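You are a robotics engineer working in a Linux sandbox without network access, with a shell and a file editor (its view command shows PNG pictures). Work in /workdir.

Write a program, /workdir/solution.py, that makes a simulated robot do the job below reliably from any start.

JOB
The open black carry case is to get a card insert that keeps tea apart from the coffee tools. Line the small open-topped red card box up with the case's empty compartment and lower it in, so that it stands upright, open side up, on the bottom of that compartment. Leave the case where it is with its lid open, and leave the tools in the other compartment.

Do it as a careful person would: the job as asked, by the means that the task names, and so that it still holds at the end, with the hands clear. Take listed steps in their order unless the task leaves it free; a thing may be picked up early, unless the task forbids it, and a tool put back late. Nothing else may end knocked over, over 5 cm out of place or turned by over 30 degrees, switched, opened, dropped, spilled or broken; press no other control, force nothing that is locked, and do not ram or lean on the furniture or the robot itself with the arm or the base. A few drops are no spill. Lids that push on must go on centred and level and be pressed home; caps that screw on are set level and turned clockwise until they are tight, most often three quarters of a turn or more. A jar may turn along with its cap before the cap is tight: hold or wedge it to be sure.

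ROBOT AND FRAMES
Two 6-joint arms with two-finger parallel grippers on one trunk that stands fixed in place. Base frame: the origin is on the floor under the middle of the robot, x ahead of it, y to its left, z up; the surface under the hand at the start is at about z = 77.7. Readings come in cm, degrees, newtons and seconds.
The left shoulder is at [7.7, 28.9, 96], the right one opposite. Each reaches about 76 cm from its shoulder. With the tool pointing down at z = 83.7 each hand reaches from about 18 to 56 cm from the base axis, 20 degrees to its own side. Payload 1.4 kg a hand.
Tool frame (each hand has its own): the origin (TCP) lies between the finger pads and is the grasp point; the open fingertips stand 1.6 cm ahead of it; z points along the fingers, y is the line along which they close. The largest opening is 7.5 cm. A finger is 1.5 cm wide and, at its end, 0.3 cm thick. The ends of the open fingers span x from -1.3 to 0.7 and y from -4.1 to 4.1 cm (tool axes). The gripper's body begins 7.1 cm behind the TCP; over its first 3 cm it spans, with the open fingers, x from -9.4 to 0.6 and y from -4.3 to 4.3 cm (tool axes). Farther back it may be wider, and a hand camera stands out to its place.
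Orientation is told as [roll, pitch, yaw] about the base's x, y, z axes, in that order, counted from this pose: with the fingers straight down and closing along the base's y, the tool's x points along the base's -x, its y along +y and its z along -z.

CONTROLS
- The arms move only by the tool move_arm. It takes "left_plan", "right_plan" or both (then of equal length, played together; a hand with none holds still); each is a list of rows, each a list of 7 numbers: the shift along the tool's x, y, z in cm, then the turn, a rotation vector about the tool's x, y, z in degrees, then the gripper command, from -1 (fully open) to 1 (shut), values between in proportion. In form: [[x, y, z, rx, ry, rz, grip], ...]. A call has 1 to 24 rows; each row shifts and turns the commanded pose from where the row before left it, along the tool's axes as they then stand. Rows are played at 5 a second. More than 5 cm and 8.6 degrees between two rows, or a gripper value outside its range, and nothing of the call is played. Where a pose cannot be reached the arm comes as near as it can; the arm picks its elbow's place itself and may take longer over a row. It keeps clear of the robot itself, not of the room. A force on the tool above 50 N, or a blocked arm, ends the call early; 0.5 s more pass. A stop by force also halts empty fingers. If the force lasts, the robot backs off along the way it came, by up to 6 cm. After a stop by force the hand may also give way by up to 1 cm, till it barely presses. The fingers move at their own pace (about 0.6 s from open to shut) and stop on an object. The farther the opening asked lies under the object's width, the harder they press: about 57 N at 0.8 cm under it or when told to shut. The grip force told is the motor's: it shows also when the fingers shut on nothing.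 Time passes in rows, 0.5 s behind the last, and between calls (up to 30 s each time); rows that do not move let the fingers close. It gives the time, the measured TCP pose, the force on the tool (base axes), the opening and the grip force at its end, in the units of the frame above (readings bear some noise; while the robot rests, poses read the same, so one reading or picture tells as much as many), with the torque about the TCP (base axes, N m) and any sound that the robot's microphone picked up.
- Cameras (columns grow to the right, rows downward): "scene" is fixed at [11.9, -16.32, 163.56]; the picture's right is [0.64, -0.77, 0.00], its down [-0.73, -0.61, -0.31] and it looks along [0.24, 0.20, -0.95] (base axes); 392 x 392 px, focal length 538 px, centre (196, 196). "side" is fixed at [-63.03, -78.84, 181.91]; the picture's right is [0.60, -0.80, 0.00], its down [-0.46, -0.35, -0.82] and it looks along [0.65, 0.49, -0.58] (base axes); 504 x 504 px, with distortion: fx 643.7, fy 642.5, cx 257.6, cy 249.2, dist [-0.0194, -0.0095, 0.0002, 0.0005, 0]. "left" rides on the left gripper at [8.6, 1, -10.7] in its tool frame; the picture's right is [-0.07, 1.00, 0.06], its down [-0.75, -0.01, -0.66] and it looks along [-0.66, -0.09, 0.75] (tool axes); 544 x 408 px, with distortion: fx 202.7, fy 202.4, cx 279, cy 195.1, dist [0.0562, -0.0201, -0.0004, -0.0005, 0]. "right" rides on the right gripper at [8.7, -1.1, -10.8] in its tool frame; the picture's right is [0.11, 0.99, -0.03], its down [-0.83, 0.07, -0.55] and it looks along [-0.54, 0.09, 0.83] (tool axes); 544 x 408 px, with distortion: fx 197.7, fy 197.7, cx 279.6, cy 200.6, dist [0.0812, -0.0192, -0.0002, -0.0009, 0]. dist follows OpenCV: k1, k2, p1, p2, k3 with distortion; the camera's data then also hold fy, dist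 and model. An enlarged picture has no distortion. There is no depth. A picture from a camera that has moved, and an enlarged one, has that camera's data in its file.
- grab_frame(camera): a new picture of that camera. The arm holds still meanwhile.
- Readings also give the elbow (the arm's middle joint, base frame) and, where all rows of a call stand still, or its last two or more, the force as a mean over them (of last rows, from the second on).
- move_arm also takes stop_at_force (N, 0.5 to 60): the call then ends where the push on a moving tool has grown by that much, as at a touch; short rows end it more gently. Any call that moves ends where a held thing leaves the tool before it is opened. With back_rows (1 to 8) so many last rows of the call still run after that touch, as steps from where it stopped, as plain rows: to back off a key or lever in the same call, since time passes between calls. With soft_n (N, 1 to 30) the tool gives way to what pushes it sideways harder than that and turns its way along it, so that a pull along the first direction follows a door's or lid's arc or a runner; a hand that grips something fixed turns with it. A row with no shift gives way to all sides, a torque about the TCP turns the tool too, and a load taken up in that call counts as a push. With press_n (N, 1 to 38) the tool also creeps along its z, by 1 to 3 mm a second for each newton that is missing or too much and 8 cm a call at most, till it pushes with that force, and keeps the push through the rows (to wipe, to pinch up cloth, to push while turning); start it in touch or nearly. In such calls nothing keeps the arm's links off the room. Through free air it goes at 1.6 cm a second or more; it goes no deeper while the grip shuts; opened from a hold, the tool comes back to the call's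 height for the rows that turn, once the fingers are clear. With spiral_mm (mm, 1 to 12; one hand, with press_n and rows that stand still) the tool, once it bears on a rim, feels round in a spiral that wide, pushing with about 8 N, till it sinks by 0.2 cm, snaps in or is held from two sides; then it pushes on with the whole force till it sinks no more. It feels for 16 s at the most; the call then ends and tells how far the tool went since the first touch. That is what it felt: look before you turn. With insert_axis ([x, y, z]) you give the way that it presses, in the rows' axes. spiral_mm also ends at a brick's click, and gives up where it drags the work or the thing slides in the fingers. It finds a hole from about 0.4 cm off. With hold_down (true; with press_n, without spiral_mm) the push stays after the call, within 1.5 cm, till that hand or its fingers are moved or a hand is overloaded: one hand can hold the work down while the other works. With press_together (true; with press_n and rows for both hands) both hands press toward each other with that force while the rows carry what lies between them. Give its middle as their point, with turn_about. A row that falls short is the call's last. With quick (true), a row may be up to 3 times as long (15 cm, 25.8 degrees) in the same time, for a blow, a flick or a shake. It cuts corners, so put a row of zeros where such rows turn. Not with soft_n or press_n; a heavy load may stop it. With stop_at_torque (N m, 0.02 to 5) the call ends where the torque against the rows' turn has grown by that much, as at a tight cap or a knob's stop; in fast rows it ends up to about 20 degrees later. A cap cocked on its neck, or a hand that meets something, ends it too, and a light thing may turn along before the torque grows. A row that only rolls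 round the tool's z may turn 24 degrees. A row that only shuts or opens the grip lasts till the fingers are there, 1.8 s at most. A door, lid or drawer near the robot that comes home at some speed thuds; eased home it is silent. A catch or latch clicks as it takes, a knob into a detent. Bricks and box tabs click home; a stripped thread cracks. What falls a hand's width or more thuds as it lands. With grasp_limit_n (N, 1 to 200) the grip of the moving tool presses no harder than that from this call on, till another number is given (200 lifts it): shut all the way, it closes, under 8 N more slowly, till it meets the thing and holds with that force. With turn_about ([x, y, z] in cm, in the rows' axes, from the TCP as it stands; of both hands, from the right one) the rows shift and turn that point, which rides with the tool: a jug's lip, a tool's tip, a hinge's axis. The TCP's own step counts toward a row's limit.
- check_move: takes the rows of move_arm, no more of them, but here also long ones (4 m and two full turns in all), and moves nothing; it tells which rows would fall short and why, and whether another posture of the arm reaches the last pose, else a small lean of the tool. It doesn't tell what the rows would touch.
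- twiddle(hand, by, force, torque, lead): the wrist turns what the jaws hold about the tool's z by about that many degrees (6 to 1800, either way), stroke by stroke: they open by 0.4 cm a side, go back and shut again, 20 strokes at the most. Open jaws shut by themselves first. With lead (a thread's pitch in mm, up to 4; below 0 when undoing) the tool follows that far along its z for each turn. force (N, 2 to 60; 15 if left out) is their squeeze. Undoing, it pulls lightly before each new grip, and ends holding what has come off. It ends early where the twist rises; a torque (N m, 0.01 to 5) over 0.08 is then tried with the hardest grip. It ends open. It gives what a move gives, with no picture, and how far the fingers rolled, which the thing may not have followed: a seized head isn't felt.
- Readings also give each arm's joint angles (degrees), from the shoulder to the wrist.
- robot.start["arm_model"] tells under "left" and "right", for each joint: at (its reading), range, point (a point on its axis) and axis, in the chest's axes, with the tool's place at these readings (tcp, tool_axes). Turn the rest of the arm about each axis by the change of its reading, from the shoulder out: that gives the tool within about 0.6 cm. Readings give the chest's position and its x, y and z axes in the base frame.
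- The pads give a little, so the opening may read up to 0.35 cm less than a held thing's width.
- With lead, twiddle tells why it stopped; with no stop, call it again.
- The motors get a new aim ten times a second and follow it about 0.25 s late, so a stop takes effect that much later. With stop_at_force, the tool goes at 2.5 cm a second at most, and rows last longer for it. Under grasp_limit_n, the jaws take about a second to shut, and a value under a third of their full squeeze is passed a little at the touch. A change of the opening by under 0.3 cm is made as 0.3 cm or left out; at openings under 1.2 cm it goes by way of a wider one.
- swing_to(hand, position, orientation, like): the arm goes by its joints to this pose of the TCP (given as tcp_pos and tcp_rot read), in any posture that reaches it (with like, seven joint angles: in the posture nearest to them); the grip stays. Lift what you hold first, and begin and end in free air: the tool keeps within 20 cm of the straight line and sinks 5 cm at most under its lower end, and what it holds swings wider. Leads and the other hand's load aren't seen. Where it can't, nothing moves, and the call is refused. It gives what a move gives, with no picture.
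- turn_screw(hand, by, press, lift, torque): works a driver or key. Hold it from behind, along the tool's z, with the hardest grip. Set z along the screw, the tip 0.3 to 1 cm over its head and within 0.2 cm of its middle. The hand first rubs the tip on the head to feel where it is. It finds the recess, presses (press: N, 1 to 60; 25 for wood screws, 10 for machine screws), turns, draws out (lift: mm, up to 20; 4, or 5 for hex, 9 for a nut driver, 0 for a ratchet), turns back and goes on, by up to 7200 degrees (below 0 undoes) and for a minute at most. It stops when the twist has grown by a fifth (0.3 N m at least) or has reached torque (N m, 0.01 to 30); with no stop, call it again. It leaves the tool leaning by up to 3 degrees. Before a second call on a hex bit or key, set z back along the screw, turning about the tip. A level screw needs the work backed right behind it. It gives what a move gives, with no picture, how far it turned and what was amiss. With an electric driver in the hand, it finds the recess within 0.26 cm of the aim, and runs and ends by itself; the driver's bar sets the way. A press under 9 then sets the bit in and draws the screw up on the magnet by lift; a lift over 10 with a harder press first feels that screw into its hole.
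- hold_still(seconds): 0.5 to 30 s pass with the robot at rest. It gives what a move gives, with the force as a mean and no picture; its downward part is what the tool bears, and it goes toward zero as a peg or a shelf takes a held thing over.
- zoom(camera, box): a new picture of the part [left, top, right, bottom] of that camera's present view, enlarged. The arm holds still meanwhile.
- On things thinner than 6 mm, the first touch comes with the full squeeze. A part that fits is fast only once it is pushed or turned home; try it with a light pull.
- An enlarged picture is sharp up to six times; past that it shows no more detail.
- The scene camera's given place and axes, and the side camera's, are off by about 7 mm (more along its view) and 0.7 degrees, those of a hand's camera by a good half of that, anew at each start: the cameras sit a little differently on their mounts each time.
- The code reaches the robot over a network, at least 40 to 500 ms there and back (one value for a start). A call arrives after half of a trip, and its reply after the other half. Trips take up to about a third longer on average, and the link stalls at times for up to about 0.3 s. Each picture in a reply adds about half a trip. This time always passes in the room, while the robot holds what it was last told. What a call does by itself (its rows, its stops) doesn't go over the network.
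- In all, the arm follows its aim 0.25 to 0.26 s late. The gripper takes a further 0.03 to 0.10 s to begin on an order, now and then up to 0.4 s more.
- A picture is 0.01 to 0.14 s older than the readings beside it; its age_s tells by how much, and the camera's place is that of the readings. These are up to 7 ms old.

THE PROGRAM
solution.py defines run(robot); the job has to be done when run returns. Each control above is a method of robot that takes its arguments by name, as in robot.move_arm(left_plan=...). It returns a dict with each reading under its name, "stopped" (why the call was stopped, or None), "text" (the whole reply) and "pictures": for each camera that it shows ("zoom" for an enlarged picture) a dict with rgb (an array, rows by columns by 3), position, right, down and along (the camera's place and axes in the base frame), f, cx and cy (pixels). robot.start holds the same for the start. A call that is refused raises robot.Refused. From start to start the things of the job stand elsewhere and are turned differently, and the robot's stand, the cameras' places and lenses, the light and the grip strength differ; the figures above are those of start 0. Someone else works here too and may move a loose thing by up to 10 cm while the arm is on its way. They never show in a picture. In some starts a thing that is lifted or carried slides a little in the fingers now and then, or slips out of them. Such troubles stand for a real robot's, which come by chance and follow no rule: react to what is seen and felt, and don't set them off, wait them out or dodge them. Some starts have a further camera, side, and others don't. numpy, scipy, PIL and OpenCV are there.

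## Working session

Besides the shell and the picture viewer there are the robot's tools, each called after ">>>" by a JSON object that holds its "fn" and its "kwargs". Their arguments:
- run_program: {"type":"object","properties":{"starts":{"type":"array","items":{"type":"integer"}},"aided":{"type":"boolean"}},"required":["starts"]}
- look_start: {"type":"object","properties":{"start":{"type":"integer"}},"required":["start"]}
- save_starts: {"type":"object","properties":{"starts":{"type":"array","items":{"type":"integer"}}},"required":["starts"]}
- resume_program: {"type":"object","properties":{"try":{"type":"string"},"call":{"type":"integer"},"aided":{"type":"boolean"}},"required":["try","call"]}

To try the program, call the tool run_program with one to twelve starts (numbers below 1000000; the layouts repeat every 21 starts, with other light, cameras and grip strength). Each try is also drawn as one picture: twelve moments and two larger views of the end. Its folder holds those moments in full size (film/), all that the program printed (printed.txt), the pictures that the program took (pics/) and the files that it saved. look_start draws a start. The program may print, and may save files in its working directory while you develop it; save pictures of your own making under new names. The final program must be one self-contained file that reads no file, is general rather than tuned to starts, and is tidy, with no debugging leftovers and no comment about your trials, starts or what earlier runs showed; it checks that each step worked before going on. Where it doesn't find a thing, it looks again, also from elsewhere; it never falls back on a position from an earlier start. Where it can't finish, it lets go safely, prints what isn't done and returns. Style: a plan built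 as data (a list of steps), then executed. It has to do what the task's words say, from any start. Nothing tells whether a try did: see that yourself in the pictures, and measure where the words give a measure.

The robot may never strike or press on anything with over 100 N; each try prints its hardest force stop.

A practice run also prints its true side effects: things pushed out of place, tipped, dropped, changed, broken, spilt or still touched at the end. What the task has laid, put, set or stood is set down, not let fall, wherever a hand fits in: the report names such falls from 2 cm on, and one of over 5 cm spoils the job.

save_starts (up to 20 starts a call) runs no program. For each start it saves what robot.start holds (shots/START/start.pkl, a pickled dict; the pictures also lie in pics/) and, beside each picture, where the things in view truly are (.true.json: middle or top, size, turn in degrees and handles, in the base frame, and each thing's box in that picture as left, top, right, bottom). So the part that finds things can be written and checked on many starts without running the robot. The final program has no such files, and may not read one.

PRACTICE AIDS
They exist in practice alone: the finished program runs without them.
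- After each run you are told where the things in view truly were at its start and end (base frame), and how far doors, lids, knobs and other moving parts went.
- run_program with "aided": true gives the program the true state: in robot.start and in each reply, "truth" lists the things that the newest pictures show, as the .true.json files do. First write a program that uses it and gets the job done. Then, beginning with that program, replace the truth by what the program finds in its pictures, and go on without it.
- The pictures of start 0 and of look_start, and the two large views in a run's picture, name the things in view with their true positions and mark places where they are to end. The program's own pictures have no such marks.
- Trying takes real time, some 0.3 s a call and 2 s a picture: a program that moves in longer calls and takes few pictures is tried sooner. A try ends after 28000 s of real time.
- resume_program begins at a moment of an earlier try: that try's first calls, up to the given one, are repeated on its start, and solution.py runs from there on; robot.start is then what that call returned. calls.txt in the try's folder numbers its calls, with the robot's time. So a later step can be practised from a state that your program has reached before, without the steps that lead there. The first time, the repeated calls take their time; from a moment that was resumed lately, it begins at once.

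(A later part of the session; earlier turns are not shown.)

```bash
cd /workdir && cat src/a_geom.py src/b_room.py
```

```text
"""Put the red card box into the empty compartment of the open carry case.

Box and case are found by fitting their shapes to the camera pictures. One hand
pinches a wall of the box, carries it round the lid, lines it up with the
compartment by sight and sets it down. Lengths are in cm; a pose is a 4 x 4 matrix.
"""
from copy import copy
from dataclasses import dataclass
from itertools import product
from typing import NamedTuple

import cv2
import numpy as np
from scipy import ndimage, optimize
from scipy.spatial import ConvexHull
from scipy.spatial.transform import Rotation

UP = np.array([0.0, 0.0, 1.0])
HANDS = ("left", "right")


# ---------------------------------------------------------------- poses

def turn(axis, degrees):
    """Rotation about the x (0), y (1) or z (2) axis; takes arrays of angles."""
    angle = np.radians(np.asarray(degrees, float))
    pose = np.broadcast_to(np.eye(4), angle.shape + (4, 4)).copy()
    i, j = (axis + 1) % 3, (axis + 2) % 3
    pose[..., i, i] = pose[..., j, j] = np.cos(angle)
    pose[..., j, i] = np.sin(angle)
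    pose[..., i, j] = -np.sin(angle)
    return pose


def shift(vector):
    vector = np.asarray(vector, float)
    pose = np.broadcast_to(np.eye(4), vector.shape[:-1] + (4, 4)).copy()
    pose[..., :3, 3] = vector
    return pose


def scale(factor):
    pose = np.eye(4) * np.asarray(factor)[..., None, None]
    pose[..., 3, 3] = 1
    return pose


def nudge(six):
    """Pose from a shift and a rotation vector in degrees."""
    pose = shift(six[..., :3])
    pose[..., :3, :3] = Rotation.from_rotvec(six[..., 3:], degrees=True).as_matrix()
    return pose


def as_six(pose):
    return np.r_[pose[:3, 3], Rotation.from_matrix(pose[:3, :3]).as_rotvec(degrees=True)]


inv = np.linalg.inv


def place(pose, points):
    """Points given in a pose's frame, in the frame that the pose is given in."""
    return points @ np.swapaxes(pose[..., :3, :3], -1, -2) + pose[..., None, :3, 3]


def length(vectors):
    return np.sqrt(np.einsum("...i,...i->...", vectors, vectors))


def unit(vectors):
    return vectors / np.maximum(length(vectors), 1e-9)[..., None]


def yaw_of(pose):
    return np.degrees(np.arctan2(pose[..., 1, 0], pose[..., 0, 0]))


def tilt_of(pose):
    return np.degrees(np.arccos(np.clip(pose[..., 2, 2], -1, 1)))


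def wrap(degrees, period=360.0):
    return (degrees + period / 2) % period - period / 2


def grid(*axes):
    """All combinations of the given values, as rows."""
    return np.stack(np.meshgrid(*axes, indexing="ij"), -1).reshape(-1, len(axes)).astype(float)


# ---------------------------------------------------------------- arm

# Balls (x, y, z, radius) in the tool's frame; a finger's y counts from its pad.
FINGER_BALLS = [(-0.3, 0.1, 0.6, 1.0), (-0.7, 0.6, -2.4, 1.4), (-3.4, 0.4, -2.6, 1.2), (-1.2, 1.0, -5.4, 2.0),
                (-4.8, 1.1, -5.4, 1.8), (-7.6, 1.1, -6.6, 1.7)]
HAND_BALLS = [(x, y, -8.6, 2.3) for x in (-1.5, -7.3) for y in (-2.3, 2.3)] + [
    (-4.4, 0, -11.0, 3.3), (-4.4, 0, -14.0, 3.3), (-8.0, 0, -10.8, 2.0), (1.5, 0, -11.4, 1.4), (5.0, 0, -11.4, 1.4)]


class Arm:
    """Kinematics of one arm. A posture is [swivel, shoulder, elbow, wrist pitch,
    wrist yaw, roll] in degrees as the motors read them, counted alike for both arms;
    the joints truly stand `error` beyond that."""

    def __init__(self, hand, start):
        model = start["arm_model"][hand]
        points = np.array(model["point"]) + start["chest position"]
        tcp = np.array(model["tcp"]) + start["chest position"]
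        roll_axis = np.array(model["axis"][6])
        wrist = points[6] + roll_axis * ((points[5] - points[6]) @ roll_axis)
        upper, fore = points[3] - points[1], points[4] - points[3]
        self.side = 1 if hand == "left" else -1
        self.foot = np.r_[points[0][:2], points[1][2]]
        self.links = [length(v) for v in (points[1] - self.foot, upper, fore, wrist - points[4])]
        self.wrist = np.array(model["tool_axes"]) @ (wrist - tcp)
        self.camera = np.array(model["tool_axes"]) @ (start["pictures"][hand]["position"] - tcp)
        crook = np.degrees(np.arccos(unit(upper) @ unit(fore))) - model["at"][3]
        ranges = np.array(model["range"])[[0, 1, 3, 4, 5, 6]]
        ranges[0] = np.sort(-self.side * ranges[0])
        ranges += np.array([0, 0, crook, -crook, -90, 0])[:, None]
        ranges[2, 0] = 15.0
        ranges[4] = np.clip(ranges[4], -75, 75)
        self.low, self.high = ranges.T
        self.error = np.zeros(6)

    def forward(self, q):
        """The tool's pose, and the places of shoulder, elbow and both wrist joints."""
        q = q + self.error
        swivel = np.radians(q[..., 0])
        ahead = np.stack([np.cos(swivel), np.sin(swivel), 0 * swivel], -1)
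        pitch = np.cumsum(q[..., 1:4], -1)
        joints = [self.foot + self.links[0] * ahead]
        for k in range(3):
            angle = np.radians(pitch[..., k, None])
            joints.append(joints[-1] + self.links[k + 1] * (np.sin(angle) * ahead + np.cos(angle) * UP))
        tool = turn(2, q[..., 0]) @ turn(1, pitch[..., 2]) @ turn(0, q[..., 4]) @ turn(2, q[..., 5])
        tool[..., :3, 3] = joints[-1] - tool[..., :3, :3] @ self.wrist
        return tool, np.stack(joints, -2)

    def inverse(self, tool):
        """The posture for a tool pose, and how many degrees it has to spare."""
        wrist = tool[..., :3, 3] + tool[..., :3, :3] @ self.wrist - self.foot
        swivel = np.degrees(np.arctan2(wrist[..., 1], wrist[..., 0]))
        rest = turn(2, -swivel) @ tool
        pitch = np.arctan2(rest[..., 0, 2], rest[..., 2, 2]) % (2 * np.pi)
        yaw = -np.arcsin(np.clip(rest[..., 1, 2], -1, 1))
        roll = np.arctan2(rest[..., 1, 0], rest[..., 1, 1])
        offset, upper, fore, last = self.links
        out = length(wrist[..., :2]) - offset - last * np.sin(pitch)
        rise = wrist[..., 2] - last * np.cos(pitch)
        span = np.hypot(out, rise)
        elbow = np.arccos(np.clip((span ** 2 - upper ** 2 - fore ** 2) / (2 * upper * fore), -1, 1))
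        shoulder = np.arctan2(out, rise) - np.arctan2(fore * np.sin(elbow), upper + fore * np.cos(elbow))
        q = np.stack([swivel, *np.degrees([shoulder, elbow, pitch - shoulder - elbow, yaw, roll])], -1) - self.error
        return q, self.spare(q) - 3 * np.maximum(span - upper - fore, 0)

    def spare(self, q):
        return np.minimum(q - self.low, self.high - q).min(-1)

    def balls(self, q, opening, load=None):
        """Centres and radii of balls that cover fingers, hand and arm, in that order,
        and last the load (balls in the tool's frame)."""
        fingers = [(x, side * (opening / 2 + y), z, r) for x, y, z, r in FINGER_BALLS for side in (-1, 1)]
        hand = np.array(fingers + HAND_BALLS + [(*(self.camera + (0.6, 0, -0.8)), 1.9)])
        tool, joints = self.forward(q)
        shoulder, elbow, knuckle, wrist = np.moveaxis(joints, -2, 0)
        across = turn(2, q[..., 0])[..., :3, 1]
        fore = unit(knuckle - elbow)
        crook = elbow + 5.8 * np.cross(fore, across) + 1.4 * fore
        motor = wrist + 5.6 * np.cross(unit(wrist - knuckle), across)
        arm = [(motor, 3.4), (wrist, 3.6), ((wrist + knuckle) / 2, 4.2), (knuckle, 4.2)]
        arm += [(crook + (knuckle - crook) * t, 3.2) for t in np.linspace(0, 0.84, 6)]
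        arm += [(shoulder + (elbow - shoulder) * t, 3.9) for t in (0.25, 0.5, 0.75, 1)]
        centres = [place(tool, hand[:, :3]), np.stack([centre for centre, _ in arm], -2)]
        radii = [hand[:, 3], [radius for _, radius in arm]]
        if load is not None:
            centres.append(place(tool, load[:, :3]))
            radii.append(load[:, 3])
        return np.concatenate(centres, -2), np.concatenate(radii)


# ---------------------------------------------------------------- things

# Proportions of the things; their size and the table's height are taken from the pictures.
# Box frame: middle of its bottom, x along its length.
# Case frame: middle of its bottom, x along the hinge, y toward the hinge.
BOX_HALF_LENGTH, BOX_HALF_WIDTH, BOX_HEIGHT, RIM_HEIGHT = 7.0, 3.3, 7.8, 8.15
CASE_HALF, CASE_CORNER, CASE_WALL = np.array([15.5, 10.5]), 3.8, 1.3
CASE_HEIGHT, CASE_FLOOR, CASE_CONTENTS, LID_DEPTH = 5.1, 0.8, 4.4, 3.6
COMPARTMENT_MIDDLE = 7.6
BOX_CORNERS = grid((-BOX_HALF_LENGTH, BOX_HALF_LENGTH), (-BOX_HALF_WIDTH, BOX_HALF_WIDTH), (0, BOX_HEIGHT))
BOX_BALLS = np.vstack([grid((-6.3, 0, 6.3), (-2.6, 2.6), (0.8, 7.0), (1.0,)), grid((-3.4, 3.4), (0,), (3.9,), (3.9,))])


@dataclass
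class Case:
    pose: np.ndarray
    size: float
    lid_angle: float

    @property
    def table(self):
        return self.pose[2, 3]

    def seat(self, side, offset=0.0):
        """Pose of the box standing in one compartment, shifted along the hinge."""
        spot = [side * COMPARTMENT_MIDDLE * self.size + offset, 0, CASE_FLOOR * self.size]
        return self.pose @ shift(spot) @ turn(2, 90)


def lid_frame(angle):
    """Middle of the lid's rim in the case's frame, with z into the lid."""
    hinge = np.array([0, CASE_HALF[1] + 0.1, CASE_HEIGHT + 0.1])
    return shift(hinge) @ turn(0, -angle) @ shift([0, -hinge[1], 0])


# ---------------------------------------------------------------- clearance

def outline_distance(points, half, corner=0.0):
    """Signed distance in x and y from a rectangle with round corners."""
    x, y = (np.abs(points[..., k]) - half[k] + corner for k in (0, 1))
    return np.hypot(np.maximum(x, 0), np.maximum(y, 0)) + np.minimum(np.maximum(x, y), 0) - corner


def prism_distance(sideways, z, low, high):
    """Signed distance from an upright body, given that from its outline."""
    upward = np.maximum(low - z, z - high)
    return np.hypot(np.maximum(sideways, 0), np.maximum(upward, 0)) + np.minimum(np.maximum(sideways, upward), 0)


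class Room:
    """What an arm has to keep clear of. Away from the box, the case and the ground
    between them and the robot, the table is taken to be full of tall things."""
    CLUTTER_HEIGHT = 24.0
    MAP_ORIGIN, MAP_SIZE = np.array([-30.0, -110.0]), (160, 220)

    def __init__(self, case, box_places, other_arm=None):
        self.case, self.other_arm = case, other_arm
        angles = np.linspace(0, 2 * np.pi, 24)
        ring = 11.5 * np.c_[np.cos(angles), np.sin(angles)]
        round_case = place(case.pose, grid((-19, 19), (-14, 19), (0,)) * case.size)[:, :2]
        outline = np.vstack([round_case, [(6, -42), (6, 42)]] + [spot[:2] + ring for spot in box_places])
        free = np.zeros(self.MAP_SIZE, np.uint8)
        cv2.fillConvexPoly(free, cv2.convexHull(np.int32(np.round(outline - self.MAP_ORIGIN)[:, ::-1])), 1)
        free[:int(26 - self.MAP_ORIGIN[0])] = 1
        self.free = ndimage.gaussian_filter(
            ndimage.distance_transform_edt(free) - ndimage.distance_transform_edt(1 - free), 1)

    def gaps(self, centres, radii, box=None):
        """For each ball, its gap to the lid, to low things, to the robot and to the clutter."""
        size = self.case.size
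        local = place(inv(self.case.pose), centres) / size
        edge = outline_distance(local, CASE_HALF, CASE_CORNER)
        wall = np.abs(edge + CASE_WALL / 2) - CASE_WALL / 2
        height = local[..., 2]
        low = np.minimum(prism_distance(wall, height, -9, CASE_HEIGHT), prism_distance(edge, height, -9, CASE_CONTENTS))
        low = np.minimum(low, height)
        if box is not None:
            inside = place(inv(box), centres) / size
            edge = outline_distance(inside, (BOX_HALF_LENGTH, BOX_HALF_WIDTH))
            low = np.minimum(low, prism_distance(edge, inside[..., 2], 0, BOX_HEIGHT))

        local = place(inv(lid_frame(self.case.lid_angle)), local)
        edge = outline_distance(local, CASE_HALF + 0.2, CASE_CORNER)
        wall = np.abs(edge + CASE_WALL / 2) - CASE_WALL / 2
        lid = np.minimum(prism_distance(wall, local[..., 2], 0, LID_DEPTH),
                         prism_distance(edge, local[..., 2], LID_DEPTH - 1.2, LID_DEPTH))
        lid = np.minimum(lid, length(local - (0, CASE_HALF[1] + 0.8, 1.2)) - 1.5)

        robot = prism_distance(outline_distance(centres, (15.5, 45)), centres[..., 2], 78, 87)
        robot = np.minimum(robot, length(centres[..., :2] - (-6, 0)) - 5)
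        if self.other_arm is not None:
            others, other_radii = self.other_arm
            squares = (centres ** 2).sum(-1)[..., None] + (others ** 2).sum(-1) - 2 * centres @ others.T
            robot = np.minimum(robot, (np.sqrt(np.abs(squares)) - other_radii).min(-1))

        cells = np.moveaxis(centres[..., :2] - self.MAP_ORIGIN, -1, 0)
        aside = ndimage.map_coordinates(self.free, cells, order=1, mode="nearest")
        clutter = prism_distance(aside, height * size, -99, self.CLUTTER_HEIGHT * size)
        return lid * size - radii, low * size - radii, robot - radii, clutter - radii


def lack(have, want):
    """The square of what is missing."""
    return np.maximum(want - have, 0) ** 2


# ---------------------------------------------------------------- grasps

PICK_OPENING, RELEASE_OPENING = 4.2, 2.8
HOVER = 7.0             # of the hand over the grasp, and of the box over its seat
FINGERTIPS = 6          # the first balls of a hand


class Wall(NamedTuple):
    """A wall of the box. Its upper part is a flap that leans inward."""
    heading: float
    distance: float     # of the flap from the box's middle
    flap_lean: float
    half_length: float  # of its rim
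    depth: float        # of a pinching TCP under the rim


WALLS = [Wall(0, 2.95, 2, 6.3, 1.2), Wall(90, 6.5, 7, 2.6, 0.9)]


@dataclass
class Grasp:
    """A way to move the box: the hand, its pose in the box's frame, and the box's
    pose before and after (the box looks the same turned by half a turn)."""
    hand: str
    tool: np.ndarray
    source: np.ndarray
    target: np.ndarray
    cost: float


def pinches(size):
    """Tool poses that pinch a wall of the box, leaning in that wall's plane, and how poor each is.
    A finger is a wedge, which has to pass between the two neighbouring walls."""
    poses, costs = [], []
    for wall, lean, side, offset in product(WALLS, range(-15, 56, 5), (-1, 1), (0, -2.5)):
        angle = np.radians([lean, 45 - lean])
        front, back = ((0.7, 1.6) + wall.depth * np.sin(angle)) / np.cos(angle)
        play = wall.half_length * size - (front + back) / 2 + offset
        if play > 0.5:
            spot = [offset + (front - back) / 2, side * wall.distance * size, RIM_HEIGHT * size - wall.depth]
            poses.append(turn(2, wall.heading) @ shift(spot) @ turn(0, side * wall.flap_lean) @ turn(1, 180 - lean))
            costs.append(((lean - 10) / 25) ** 2 + lack(40, lean) / 80 + 0.4 * offset ** 2 + 5 * lack(play, 1.8))
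    return np.array(poses), np.array(costs)


def station_cost(arm, room, boxes, tools, opening):
    """How awkward it is to hold the box by these tool poses, at these poses and over them."""
    total = 0.0
    for height in (0.0, HOVER):
        q, spare = arm.inverse(boxes @ shift(height * UP) @ tools)
        cost = np.full(spare.shape, np.inf)
        reached = spare > 1
        lid, low, robot, clutter = room.gaps(*arm.balls(q[reached], opening))
        lid, low = lid[..., FINGERTIPS:].min(-1, initial=99), low[..., FINGERTIPS:].min(-1, initial=99)
        cost[reached] = (0.4 * lack(lid, 5) + 4 * lack(lid, 2) + 1.5 * lack(low, 2) + 20 * lack(low, 0.5)
                         + lack(robot.min(-1, initial=99), 4) + 0.1 * lack(clutter.min(-1, initial=99), 1)
                         + 0.04 * lack(spare[reached], 10) + 0.002 * lack(q[reached][..., 2], 45))
        total = total + cost
    return total


def either_way(poses):
    poses = np.reshape(poses, (-1, 4, 4))
    return np.concatenate([poses, poses @ turn(2, 180)])


def choose_grasp(arms, room, box, seats, seat_costs, stopovers):
    """The best grasp that takes the box to one of the seats or, where that is much
    more awkward than two moves, to a stopover on the table."""
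    tools, tool_costs = pinches(room.case.size)
    sources, seats = either_way(box), either_way(seats)
    pick, put = {}, {}
    for hand, arm in arms.items():
        pick[hand] = station_cost(arm, room, sources[:, None], tools, PICK_OPENING) + tool_costs / 2
        put[hand] = station_cost(arm, room, seats[:, None], tools, RELEASE_OPENING) + tool_costs / 2
        put[hand] += np.tile(seat_costs, 2)[:, None]

    def best(targets, costs):
        options = []
        for hand in arms:
            total = pick[hand].min(0) + costs[hand]
            target, tool = np.unravel_index(total.argmin(), total.shape)
            source = pick[hand][:, tool].argmin()
            options.append(Grasp(hand, tools[tool], sources[source], targets[target], total.min()))
        return min(options, key=lambda grasp: grasp.cost)

    direct = best(seats, put)
    if direct.cost < 18 or not len(stopovers):
        return direct
    spots = either_way(stopovers)
    there = {hand: station_cost(arm, room, spots[:, None], tools, PICK_OPENING) + tool_costs / 2
             for hand, arm in arms.items()}
    onward = np.min([(there[hand] + put[hand].min(0)).min(1) for hand in arms], 0).reshape(2, -1).min(0)
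    onward = np.tile(onward + 12 + 0.3 * length(stopovers[:, :3, 3] - box[:3, 3]), 2)
    relay = best(spots, {hand: there[hand] + onward[:, None] for hand in arms})
    return min(direct, relay, key=lambda grasp: grasp.cost)


def stopovers_near(room, spot):
    """Poses on the table near a spot where the box has stood, no nearer to the table's front."""
    size = room.case.size
    cells = grid((0, 2, 4, 7), (-3, 0, 3, 6, 9), np.arange(0, 180, 15))
    poses = shift(np.c_[cells[:, :2] + spot[:2], np.full(len(cells), room.case.table)]) @ turn(2, cells[:, 2])
    centres = place(poses, BOX_BALLS[:, :3] * size)
    lid, _, _, clutter = room.gaps(centres, BOX_BALLS[:, 3])
    tray = outline_distance(place(inv(room.case.pose), centres), CASE_HALF * size, CASE_CORNER) - BOX_BALLS[:, 3]
    return poses[(np.minimum(lid, tray).min(-1) > 2.5) & (clutter.min(-1) > 0)]


# ---------------------------------------------------------------- paths

JOINT_REACH = np.radians([45.0, 40.0, 35.0, 22.0, 17.0, 12.0])     # cm per degree


def resample(path, count):
    run = np.r_[0, np.cumsum(length(np.diff(path, axis=0) * JOINT_REACH) + 1e-6)]
    return np.stack([np.interp(np.linspace(0, run[-1], count), run, joint) for joint in np.transpose(path)], -1)


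def plan_path(arm, room, start, goal, opening, box=None, held=None):
    """Postures from start to goal that keep clear of the room and of a standing box.
    A held box (its pose in the tool's frame) is kept low and upright.
    Also gives the smallest gap on the way, beyond what the ends have."""
    count, stiffness = 28, 0.15
    load = None
    if held is not None:
        load = np.c_[place(held, BOX_BALLS[:, :3] * room.case.size), BOX_BALLS[:, 3]]

    def trouble(q):
        lid, low, robot, clutter = room.gaps(*arm.balls(q, opening, load), box)
        cost = (0.5 * lack(lid, 4.5) + 3 * lack(lid, 2) + lack(low, 3) + 3 * lack(low, 1.5)
                + lack(robot, 4) + 0.1 * lack(clutter, 1)).sum(-1)
        cost += 0.2 * (lack(q - arm.low, 7) + lack(arm.high - q, 7)).sum(-1)
        if held is not None:
            pose = arm.forward(q)[0] @ held
            cost += 0.02 * lack(5, tilt_of(pose)) + 0.1 * (pose[..., 2, 3] - room.case.table)
        return cost

    def total(flat):
        inner = flat.reshape(-1, 6) / JOINT_REACH
        steps = np.diff(np.vstack([start, inner, goal]), axis=0) * JOINT_REACH
        costs = trouble(inner[:, None] + np.vstack([np.zeros(6), np.diag(0.01 / JOINT_REACH)]))
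        slope = (costs[:, 1:] - costs[:, :1]) / 0.01 + 2 * stiffness * (steps[:-1] - steps[1:])
        return costs[:, 0].sum() + stiffness * (steps ** 2).sum(), slope.ravel()

    def narrowest(path):
        gaps = np.min(room.gaps(*arm.balls(resample(path, 120), opening, load), box)[:3], (0, 2))
        return gaps.min() + max(2 - min(gaps[0], gaps[-1]), 0) if arm.spare(path[1:-1]).min() > -1 else -np.inf

    def drafts():
        """The best of many rough paths, first with small detours and then with wider and higher ones."""
        random = np.random.default_rng(0)
        for spread, rise in ((10, 4), (16, 8), (8, 22)):
            share = random.uniform(0.1, 0.9, (1500, 1))
            ways = shift(random.normal(0, spread, (1500, 3)) + rise * UP)
            detours, spare = arm.inverse(ways @ arm.forward(start + share * (goal - start))[0])
            usable = np.flatnonzero((spare > 3) & (trouble(detours) < 25))
            paths = [resample([start, goal], count)]
            for pair in random.choice(usable, (160, 2)) if len(usable) else []:
                paths.append(resample([start, *detours[pair[np.argsort(share[pair, 0])]], goal], count))
            paths = np.array(paths)
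            ranks = trouble(paths).sum(-1) + stiffness * ((np.diff(paths, axis=1) * JOINT_REACH) ** 2).sum((1, 2))
            yield from paths[np.argsort(ranks)[:5]]

    results = []
    for draft in drafts():
        found = optimize.minimize(total, (draft[1:-1] * JOINT_REACH).ravel(), jac=True, method="L-BFGS-B",
                                  options={"maxiter": 70})
        path = np.vstack([start, found.x.reshape(-1, 6) / JOINT_REACH, goal])
        results.append((path, narrowest(path)))
        if results[-1][1] > 1.8:
            break
    return max(results, key=lambda result: result[1])
```

```bash
cd /workdir && cat src/c_vision.py
```

```text
# ---------------------------------------------------------------- shapes

BLACK, RED, PRINTED, OPENING = range(4)      # what lies on the inner side of an edge
SURENESS = np.array([1.0, 0.5, 0.1, 1.0])     # that such an edge stands out


def ring(half, corner, height):
    """Points round a level rectangle with round corners."""
    angles = np.radians([0, 30, 60, 90] if corner else [0])
    quarter = np.asarray(half) - corner + corner * np.c_[np.cos(angles), np.sin(angles)]
    return [(x * a, y * b, height) for x, y in quarter for a in (-1, 1) for b in (-1, 1)]


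class Shell:
    """A convex body through the given rings, open at the first, with points along its edges.
    `kinds` are those of the edges at its mouth, its sides and its foot."""

    def __init__(self, rings, kinds, spacing):
        corners = np.vstack([ring(*sizes) for sizes in rings])
        hull = ConvexHull(corners)
        is_mouth = (np.abs(corners[hull.simplices, 2] - corners[0, 2]) < 1e-6).all(1)
        points, steps, faces = [], [], []
        for face, neighbours in enumerate(hull.neighbors):
            for k, other in enumerate(neighbours):
                if face < other and length(hull.equations[face] - hull.equations[other]) > 1e-4:
                    a, b = corners[np.delete(hull.simplices[face], k)]
                    count = int(length(b - a) / spacing) + 1
                    points += list(a + (b - a) * (np.arange(count)[:, None] + 0.5) / count)
                    steps += [(b - a) / count] * count
                    faces += [(face, other)] * count
        self.points, self.steps = np.array(points), np.array(steps)
        self.normals = hull.equations[np.array(faces), :3]
        self.at_mouth = is_mouth[np.array(faces)]
        self.kinds = np.select([self.at_mouth, np.isclose(self.points[:, 2:], corners[-1, 2])], kinds[::2], kinds[1])
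        self.planes, first = np.unique(hull.equations.round(4), axis=0, return_index=True)
        self.mouth = is_mouth[first].argmax()

    def outline(self, eye):
        """The edges that show from a place in the body's frame."""
        rays = unit(eye - self.points)
        slant = np.einsum("nfi,ni->nf", self.normals, rays) - 0.06 * (self.kinds == OPENING)
        facing = slant > 0
        crease = facing.all(1) & (self.kinds == OPENING).any(1)
        shown = np.flatnonzero(crease | (facing[:, 0] != facing[:, 1]))
        side = (facing * (1 + self.at_mouth))[shown].argmax(1)
        inner, outer, kinds = self.normals[shown, side], self.normals[shown, 1 - side], self.kinds[shown, side]
        across = np.cross(self.steps[shown], rays[shown])
        beyond = outer - inner * (outer * inner).sum(1, keepdims=True)
        outward = unit(across) * np.sign((across * beyond).sum(1, keepdims=True))
        # Seen from low down, the far rim has the room behind it rather than the table.
        weight = np.where((kinds == OPENING) & ~crease[shown], np.minimum(slant[shown, side] / 0.3, 1), 1)
        return Outline(self.points[shown], outward, unit(self.steps[shown]), weight * length(across), kinds)

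    def hides(self, points, eye, also_behind=False):
        """Which of the points the body covers, or else stands behind."""
        heights = points @ self.planes[:, :3].T + self.planes[:, 3] - 0.3
        slopes = (eye - points) @ self.planes[:, :3].T + 1e-9
        leaves = np.where(slopes > 0, -heights / slopes, np.inf)
        enters = np.where(slopes < 0, -heights / slopes, -np.inf).max(1)
        if also_behind:
            return enters < np.minimum(leaves.min(1), 1)
        through_mouth = (enters < 0) & (leaves.argmin(1) == self.mouth)
        return (np.maximum(enters, 0) < np.minimum(leaves.min(1), 1)) & ~through_mouth


class Outline(NamedTuple):
    """Short pieces of a body's edges."""
    points: np.ndarray
    outward: np.ndarray
    along: np.ndarray
    lengths: np.ndarray
    kinds: np.ndarray

    def only(self, chosen):
        return Outline(*(column[chosen] for column in self))


SHELLS = {
    "tray": Shell([((15.5, 10.6), 3.25, 5.1), ((15.05, 10.05), 2.85, 1.2), ((14.05, 9.3), 2.3, 0.0)], [BLACK] * 3, 2.5),
    "lid": Shell([((15.5, 10.6), 3.3, 0.0), ((15.05, 10.15), 3.0, 2.35), ((14.15, 8.9), 2.4, 3.35)], [BLACK] * 3, 2.5),
    "box": Shell([((6.28, 2.62), 0, 8.15), ((6.8, 3.2), 0, 4.5), ((6.8, 3.2), 0, 0.0)], [OPENING, RED, PRINTED], 1.0),
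}
PARTS = {"case": ("tray", "lid"), "box": ("box",)}


# ---------------------------------------------------------------- pictures

class View:
    """One picture, with its camera's data and the arms as they stood."""

    def __init__(self, camera, picture, body):
        self.camera = camera
        self.pose = np.eye(4)
        self.pose[:3] = np.transpose([picture[key] for key in ("right", "down", "along", "position")])
        self.focal = np.array([picture["f"], picture.get("fy", picture["f"])], np.float32)
        self.centre = np.array([picture["cx"], picture["cy"]], np.float32)
        self.bulge = np.array(picture.get("dist", (0, 0))[:2], np.float32)
        self.rgb = cv2.GaussianBlur(np.asarray(picture["rgb"], np.float32), (0, 0), 0.7)
        self.size = np.array(self.rgb.shape[1::-1])
        red, green, blue = np.moveaxis(np.log(self.rgb + 15), -1, 0)
        warmth, crimson = red - 0.67 * green - 0.33 * blue, red - green - 0.4 * np.maximum(green - blue, 0)
        self.colours = np.stack([red, warmth, crimson], -1)
        self.postures = {hand: body.posture(hand) for hand in HANDS}
        self.balls = {hand: body.models[hand].balls(body.posture(hand), body.width(hand)) for hand in HANDS}

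    def pixels(self, points):
        """Where points in the camera's frame show, and whether that is in the picture."""
        x, y, z = np.moveaxis(points, -1, 0)
        near = 1 / np.maximum(z, 0.1)
        squared = np.minimum((x * x + y * y) * near * near, 3)
        near *= 1 + squared * (self.bulge[0] + squared * self.bulge[1])
        column, row = x * near * self.focal[0] + self.centre[0], y * near * self.focal[1] + self.centre[1]
        return column, row, (z > 2) & (column > 1) & (row > 1) & (column < self.size[0] - 1) & (row < self.size[1] - 1)

    def read(self, image, points):
        column, row, inside = self.pixels(points.astype(np.float32))
        flat = (-1, np.prod(column.shape[1:]))
        values = cv2.remap(image, column.reshape(flat) - 0.5, row.reshape(flat) - 0.5, cv2.INTER_LINEAR,
                           borderMode=cv2.BORDER_REPLICATE)
        return values.reshape(column.shape + (3,)), inside


def contrast(inner, outer, kinds):
    """How well the colours on both sides of an edge suit its kind, from -1 to 1."""
    light, warmth, crimson = np.moveaxis(outer - inner, -1, 0)
    on_black = np.maximum(-light / 0.35 - 1.3 - np.maximum(4 * outer[..., 1] - 1.2, 0), 0)
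    less_red = np.maximum(-crimson, -warmth) / 0.22
    strength = np.choose(kinds, [(light + warmth) / 0.6, on_black + less_red, on_black, on_black + warmth / 0.25])
    return np.tanh(strength * np.abs(strength))


def evidence(view, outline, poses, reach, samples=3):
    """For each pose in the camera's frame, the length of outline that has a fitting edge
    within reach, less a share of the length that has none."""
    if not len(outline.points):
        return np.zeros(len(poses))
    offsets = reach * (np.arange(samples) + 0.75) / samples * np.array([[-1], [1]])
    points = (outline.points + offsets[..., None, None] * outline.outward).astype(np.float32)
    colours, inside = view.read(view.colours, place(poses.astype(np.float32), points.reshape(-1, 3)))
    colours, inside = colours.reshape(-1, *points.shape), inside.reshape(-1, *points.shape[:-1])
    fit = np.maximum(contrast(colours[:, 0], colours[:, 1], outline.kinds), -0.5) - 0.25 * SURENESS[outline.kinds]
    return (fit * inside[:, 0] * inside[:, 1]).mean(1) @ outline.lengths


@dataclass
class Edges:
    """Points of a part, each with the plane through the camera in which it was seen."""
    view: View
    part: str
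    points: np.ndarray
    planes: np.ndarray
    spread: np.ndarray      # in radians
    lengths: np.ndarray
    sureness: np.ndarray
    strength: np.ndarray


def find_edges(view, part, outline, pose, reach):
    """Looks across the outline, up to `reach` cm either way, for the edge in the picture."""
    points = place(pose, outline.points)
    outward, along = outline.outward @ pose[:3, :3].T, outline.along @ pose[:3, :3].T
    pixel = length(points) / view.focal[0]
    step = np.maximum(reach / 10, 0.5 * pixel)
    line = points[:, None] + (np.arange(-15, 16) * step[:, None])[..., None] * outward[:, None]
    colours, inside = view.read(view.colours, line)
    colours = ndimage.uniform_filter1d(colours, 3, axis=1)
    fit = np.maximum(contrast(colours[:, :-8], colours[:, 8:], outline.kinds[:, None]), 0)
    fit *= inside[:, :-8] & inside[:, 8:]
    rgb = view.read(view.rgb, line)[0]
    sharpness = np.sqrt(length(rgb[:, 5:-3] - rgb[:, 3:-5]))
    best = 1 + (fit * sharpness * np.exp(-(np.arange(-11, 12) / 12) ** 2))[:, 1:-1].argmax(1)
    rows = np.arange(len(points))
    before, peak, after = (sharpness[rows, best + k] for k in (-1, 0, 1))
    between = np.clip(0.5 * (after - before) / np.maximum(2 * peak - before - after, 1e-6), -0.7, 0.7)
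    seen = points + ((best - 11 + between) * step)[:, None] * outward
    spread = np.hypot(np.where(outline.kinds == BLACK, 0.13, 0.08), 0.5 * pixel) / length(points)
    return Edges(view, part, outline.points, unit(np.cross(seen, along)), spread, outline.lengths,
                 SURENESS[outline.kinds], fit[rows, best])


# ---------------------------------------------------------------- estimate

# Layout of the estimated values. Joint and camera errors are against the readings.
CASE_SPOT, TABLE, SIZE, LID_ANGLE, BOX_SIZE, BOX_POSE = [0, 1, 2], 3, 4, 5, 6, np.arange(7, 13)
SPOT = {"case": CASE_SPOT, "box": BOX_POSE[[0, 1, 5]]}
SEARCH_REACH = {"case": 2.8, "box": 1.5}
JOINT_ERROR = {"left": np.arange(13, 19), "right": np.arange(19, 25)}
CAMERA_ERROR = {"left": np.arange(25, 31), "right": np.arange(31, 37), "scene": np.arange(37, 43)}
JOINT_DOUBT = np.array([1.0, 1.0, 1.5, 2.5, 2.5, 2.5])


class Rest(NamedTuple):
    """A way in which the box may be at rest."""
    height: float       # of its middle over the table
    roll: float
    pitch: float
    doubt: tuple        # of these three
    handicap: float     # in merit, as it is the less likely


RESTS = [
    Rest(3.9, 0, 0, (0.15, 0.5, 0.5), 0),       # upright on the table
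    Rest(4.7, 0, 0, (0.3, 2, 2), 2),            # upright in the case
    Rest(3.5, 90, 0, (0.6, 5, 2), 4),           # on its side
    Rest(6.0, 40, 0, (1.2, 15, 8), 6),          # leaning on something with its side
    Rest(6.5, 0, 18, (1.2, 12, 10), 6),         # with one end up on something
    Rest(8.5, 0, 0, (1.2, 10, 8), 6),           # across the case's walls
]


@dataclass
class Match:
    """The values with which a thing fits one picture best."""
    x: np.ndarray
    covariance: np.ndarray
    edges: list
    expected: float     # length of outline that should show
    seen: float         # length of outline that does
    surprise: float

    @property
    def merit(self):
        return self.seen - 0.45 * self.expected - 0.25 * self.surprise - 1


class Estimate:
    """Where case, box, hands and cameras truly are, with the covariance of it all.
    It begins with a rough table height and size, and with no place for either thing."""

    def __init__(self, models):
        self.models = models
        self.x, doubt = np.zeros(43), np.zeros(43)
        self.x[[TABLE, SIZE, LID_ANGLE, BOX_SIZE]] = 75, 1, 105, 1
        doubt[:13] = [30, 30, 90, 6, 0.07, 3, 0.02] + [1] * 6
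        for hand in HANDS:
            doubt[JOINT_ERROR[hand]] = JOINT_DOUBT
            doubt[CAMERA_ERROR[hand]] = 0.25, 0.25, 0.35, 0.3, 0.3, 0.3
        doubt[CAMERA_ERROR["scene"]] = 0.5, 0.5, 0.9, 0.5, 0.5, 0.5
        self.covariance = np.diag(doubt ** 2)
        self.covariance[TABLE, SIZE] = self.covariance[SIZE, TABLE] = 0.95 * doubt[TABLE] * doubt[SIZE]
        self.known, self.holder, self.hold = set(), None, np.eye(4)

    def copy(self):
        twin = copy(self)
        twin.x, twin.covariance, twin.known = self.x.copy(), self.covariance.copy(), set(self.known)
        return twin

    def assume(self, values, guess, doubt):
        self.x[values] = guess
        self.covariance[values] = self.covariance[:, values] = 0
        self.loosen(values, doubt)

    def loosen(self, values, doubt):
        self.covariance[values, values] += np.square(doubt)

    def tool(self, hand, postures, x):
        return self.models[hand].forward(postures[hand] + x[..., JOINT_ERROR[hand]])[0]

    def correction(self, hand, postures, x):
        """Takes a hand from where the motors read it to where it is."""
        return self.tool(hand, postures, x) @ inv(self.models[hand].forward(postures[hand])[0])

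    def camera(self, view, x):
        pose = view.pose @ nudge(x[..., CAMERA_ERROR[view.camera]])
        return self.correction(view.camera, view.postures, x) @ pose if view.camera in HANDS else pose

    def pose(self, part, postures, x):
        """Pose and size of a part."""
        table, size = shift(x[..., TABLE, None] * UP), x[..., SIZE]
        if part == "box":
            six = x[..., BOX_POSE]
            base = self.tool(self.holder, postures, x) if self.holder else table
            turned = turn(2, six[..., 5]) @ turn(1, six[..., 4]) @ turn(0, six[..., 3])
            return base @ shift(six[..., :3]) @ turned @ self.hold, size * x[..., BOX_SIZE]
        tray = table @ shift(x[..., CASE_SPOT] * (1, 1, 0)) @ turn(2, x[..., CASE_SPOT[2]])
        return (tray if part == "tray" else tray @ scale(size) @ lid_frame(x[..., LID_ANGLE]) @ scale(1 / size)), size

    def seen_from(self, view, part, x, camera=None):
        """Takes a part's points to the camera's frame."""
        pose, size = self.pose(part, view.postures, x)
        return inv(self.camera(view, x) if camera is None else camera) @ pose @ scale(size)

    def outline(self, view, part, x, screens=None):
        """The part's outline, as far as the given parts, or else all that is known, don't hide it."""
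        pose = self.seen_from(view, part, x)
        outline = SHELLS[part].outline(inv(pose)[:3, 3])
        points = place(pose, outline.points)
        hidden = np.zeros(len(points), bool) if screens else self.arms_hide(view, points, x, part != "box")
        for other in screens or [name for thing in self.known for name in PARTS[thing]]:
            if other != part:
                back = inv(self.seen_from(view, other, x))
                hidden |= SHELLS[other].hides(place(back, points), back[:3, 3], "box" not in (part, other))
        return outline.only(~hidden)

    def arms_hide(self, view, points, x, also_behind):
        hidden = np.zeros(len(points), bool)
        for hand, (centres, radii) in view.balls.items():
            centres = place(inv(self.camera(view, x)) @ self.correction(hand, view.postures, x), centres)
            ahead = unit(points) @ centres.T
            crossed = (length(centres) ** 2 - ahead ** 2 < radii ** 2) & (ahead > radii)
            hidden |= (crossed & (also_behind | (ahead - radii / 2 < length(points)[:, None]))).any(1)
        return hidden

    def align(self, view, thing):
        """The likely values that best lay the thing's outline on the picture."""
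        random = np.random.default_rng(0)
        root = np.linalg.cholesky(self.covariance)
        probe = self.x + np.vstack([np.zeros(len(root)), 0.01 * root.T])
        rays = np.hstack([unit(place(self.seen_from(view, part, probe), SHELLS[part].points[::6]))
                          for part in PARTS[thing]])
        distance = length(self.seen_from(view, PARTS[thing][0], self.x)[:3, 3])
        modes, sway, _ = np.linalg.svd((rays[1:] - rays[0]).reshape(len(root), -1), full_matrices=False)
        modes, sway = (root @ modes[:, :7]).T, sway[:7] * 100 * distance / np.sqrt(rays.shape[1])
        trials, reach = random.normal(0, 1.3, (900, 7)), np.clip(0.6 * sway[0], 0.5, SEARCH_REACH[thing])
        best = trials[0] = np.zeros(7)
        while True:
            x = self.x + trials @ modes
            camera = self.camera(view, x)
            score = sum(evidence(view, self.outline(view, part, self.x + best @ modes),
                                 self.seen_from(view, part, x, camera), reach, 2) for part in PARTS[thing])
            elite = trials[np.argsort(0.5 * (trials ** 2).sum(1) - score)[:20]]
            best = elite[0]
            if reach < 0.55:
                return self.x + best @ modes
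            reach *= 0.75
            parents = elite[random.integers(0, 20, (3, 300))]
            noise = random.normal(0, 1, (300, 7)) * np.minimum(0.25 * reach / sway, 0.5)
            trials = np.vstack([elite, parents[0] + 0.5 * (parents[1] - parents[2]) + noise])

    def misses(self, edges, x):
        rays = unit(place(self.seen_from(edges.view, edges.part, x), edges.points))
        return (rays * edges.planes).sum(-1) / edges.spread

    def solve(self, all_edges, x, tolerance):
        """Values and covariance that agree best with this estimate and with the edges."""
        prior = inv(self.covariance)
        for _ in range(3):
            probe = x + np.vstack([np.zeros(len(x)), 1e-4 * np.eye(len(x))])
            curvature, slope = prior.copy(), prior @ (x - self.x)
            for edges in all_edges:
                misses = self.misses(edges, probe)
                rates = (misses[1:] - misses[0]) / 1e-4
                weights = 0.15 * edges.lengths * edges.strength / (1 + (misses[0] / tolerance) ** 2) ** 2
                curvature += (rates * weights) @ rates.T
                slope += (rates * weights) @ misses[0]
            x = x - np.linalg.solve(curvature, slope)
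        return x, inv(curvature)

    def match(self, view, thing):
        """Fits the thing to the picture, without taking the result over."""
        x = self.align(view, thing)
        for reach, tolerance in ((0.9, 8), (0.6, 5), (0.4, 3.5)):
            found = []
            for part in PARTS[thing]:
                outline, pose = self.outline(view, part, x), self.seen_from(view, part, x)
                outline = outline.only(view.pixels(place(pose, outline.points))[2])
                if len(outline.points):
                    found.append(find_edges(view, part, outline, pose, reach))
            x, covariance = self.solve(found, x, tolerance)
        expected = sum(edges.lengths @ edges.sureness for edges in found)
        seen = sum((edges.lengths * edges.sureness * edges.strength)[np.abs(self.misses(edges, x)) < 2].sum()
                   for edges in found)
        surprise = (x - self.x) @ np.linalg.solve(self.covariance, x - self.x)
        return Match(x, covariance, found, expected, seen, surprise)

    def observe(self, views, things):
        """Takes over what the pictures show of the things, the surest first.
        Gives the merit of what was seen, and of what was missed, for each thing."""
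        before, taken = self.copy(), []
        seen, missed = dict.fromkeys(things, 0.0), dict.fromkeys(things, 0.0)
        pairs = [(view, thing) for view in views for thing in things]
        while pairs:
            matches = [self.match(*pair) for pair in pairs]
            best = np.argmax([match.merit for match in matches])
            if matches[best].merit < 0:
                for (_, thing), match in zip(pairs, matches):
                    missed[thing] += match.expected - match.seen
                break
            taken += matches[best].edges
            self.x, self.covariance = before.solve(taken, matches[best].x, 3.5)
            seen[pairs.pop(best)[1]] += matches[best].merit
        return seen, missed

    def candidates(self, view, thing, spots):
        """The most promising of many spots (x, y, yaw) for the thing in one picture."""
        bigger = self.covariance[SIZE] / np.sqrt(self.covariance[SIZE, SIZE])
        steps = (-1.0, 0.0, 1.0) if bigger[SIZE] > 0.03 else (0.0,)
        x = np.vstack([np.tile(self.x + step * bigger, (len(spots), 1)) for step in steps])
        x[:, SPOT[thing]] = spots = np.tile(spots, (len(steps), 1))
        poses = {part: self.seen_from(view, part, x, self.camera(view, self.x)) for part in PARTS[thing]}
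        first = poses[PARTS[thing][0]]
        bearings = np.round(3 * unit(np.einsum("nij,ni->nj", first[:, :3, :3], first[:, :3, 3]))) @ (1, 8, 64)
        score = np.zeros(len(x))
        for bearing in np.unique(bearings):
            alike = np.flatnonzero(bearings == bearing)
            for part in PARTS[thing]:
                outline = self.outline(view, part, x[alike[len(alike) // 2]], PARTS[thing])
                score[alike] += evidence(view, outline.only(np.s_[::2]), poses[part][alike], SEARCH_REACH[thing], 2)
        found = []
        for _ in range(4):
            found.append(spots[score.argmax()])
            apart = spots - found[-1]
            score[(length(apart[:, :2]) < 5) & (np.abs(wrap(apart[:, 2])) < 30)] = -np.inf
        return found

    def search(self, views, thing):
        """Looks for the thing all over the table. Gives the estimate with it, and its merit."""
        step, yaws = 3.0, np.arange(0, 360, 12)
        if thing == "box":
            step, yaws = 1.5, np.arange(0, 360 if tilt_of(self.hold) > 1 else 180, 15)
        spots = grid(np.arange(24, 80, step), np.arange(-48, 48, step), yaws)
        trials = []
        for view in views:
            for spot in self.candidates(view, thing, spots):
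                trial = self.copy()
                trial.known.add(thing)
                trial.assume(SPOT[thing], spot, (step, step, 8))
                match = trial.match(view, thing)
                trial.assume(SPOT[thing], match.x[SPOT[thing]], (3, 3, 8))
                trials.append((match.merit, trial))
        trials = [trial for _, trial in sorted(trials, key=lambda entry: -entry[0])[:4]]
        merits = [trial.observe(views, [thing])[0][thing] for trial in trials]
        return trials[np.argmax(merits)], max(merits)

    def shine(self, view, side):
        """The share of a compartment that is much brighter than its lining, as the tools are."""
        spots = grid(np.arange(-5.5, 5.6, 0.4), np.arange(-7.5, 7.6, 0.4), (1,))
        points = place(self.seen_from(view, "tray", self.x), spots + (side * COMPARTMENT_MIDDLE, 0, CASE_FLOOR))
        colours, shown = view.read(view.colours, points[None])
        shown = shown[0] & ~self.arms_hide(view, points, self.x, True)
        for part in SHELLS:
            back = inv(self.seen_from(view, part, self.x))
            shown &= ~SHELLS[part].hides(place(back, points), back[:3, 3])
        light = colours[0, shown, 0]
        return (light > np.median(light) + 0.7).sum() / len(spots) if shown.any() else 0.0

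    def forget_box(self, rest=RESTS[0]):
        self.known.discard("box")
        self.holder = None
        self.hold = turn(0, rest.roll) @ turn(1, rest.pitch) @ shift(-BOX_HEIGHT / 2 * self.x[SIZE] * UP)
        self.assume(BOX_POSE, (0, 0, rest.height * self.x[SIZE], 0, 0, 0), (1, 1, *rest.doubt, 1))

    def fix_box_to(self, hand, hold):
        self.holder, self.hold = hand, hold
        self.assume(BOX_POSE, 0, (0.4, 0.6, 0.4, 3, 5, 3))

    def stand_box(self, pose, height):
        self.holder, self.hold = None, np.eye(4)
        self.assume(BOX_POSE, [*pose[:2, 3], height - self.x[TABLE], 0, 0, yaw_of(pose)], (0.8, 0.8, 0.5, 3, 3, 4))
```

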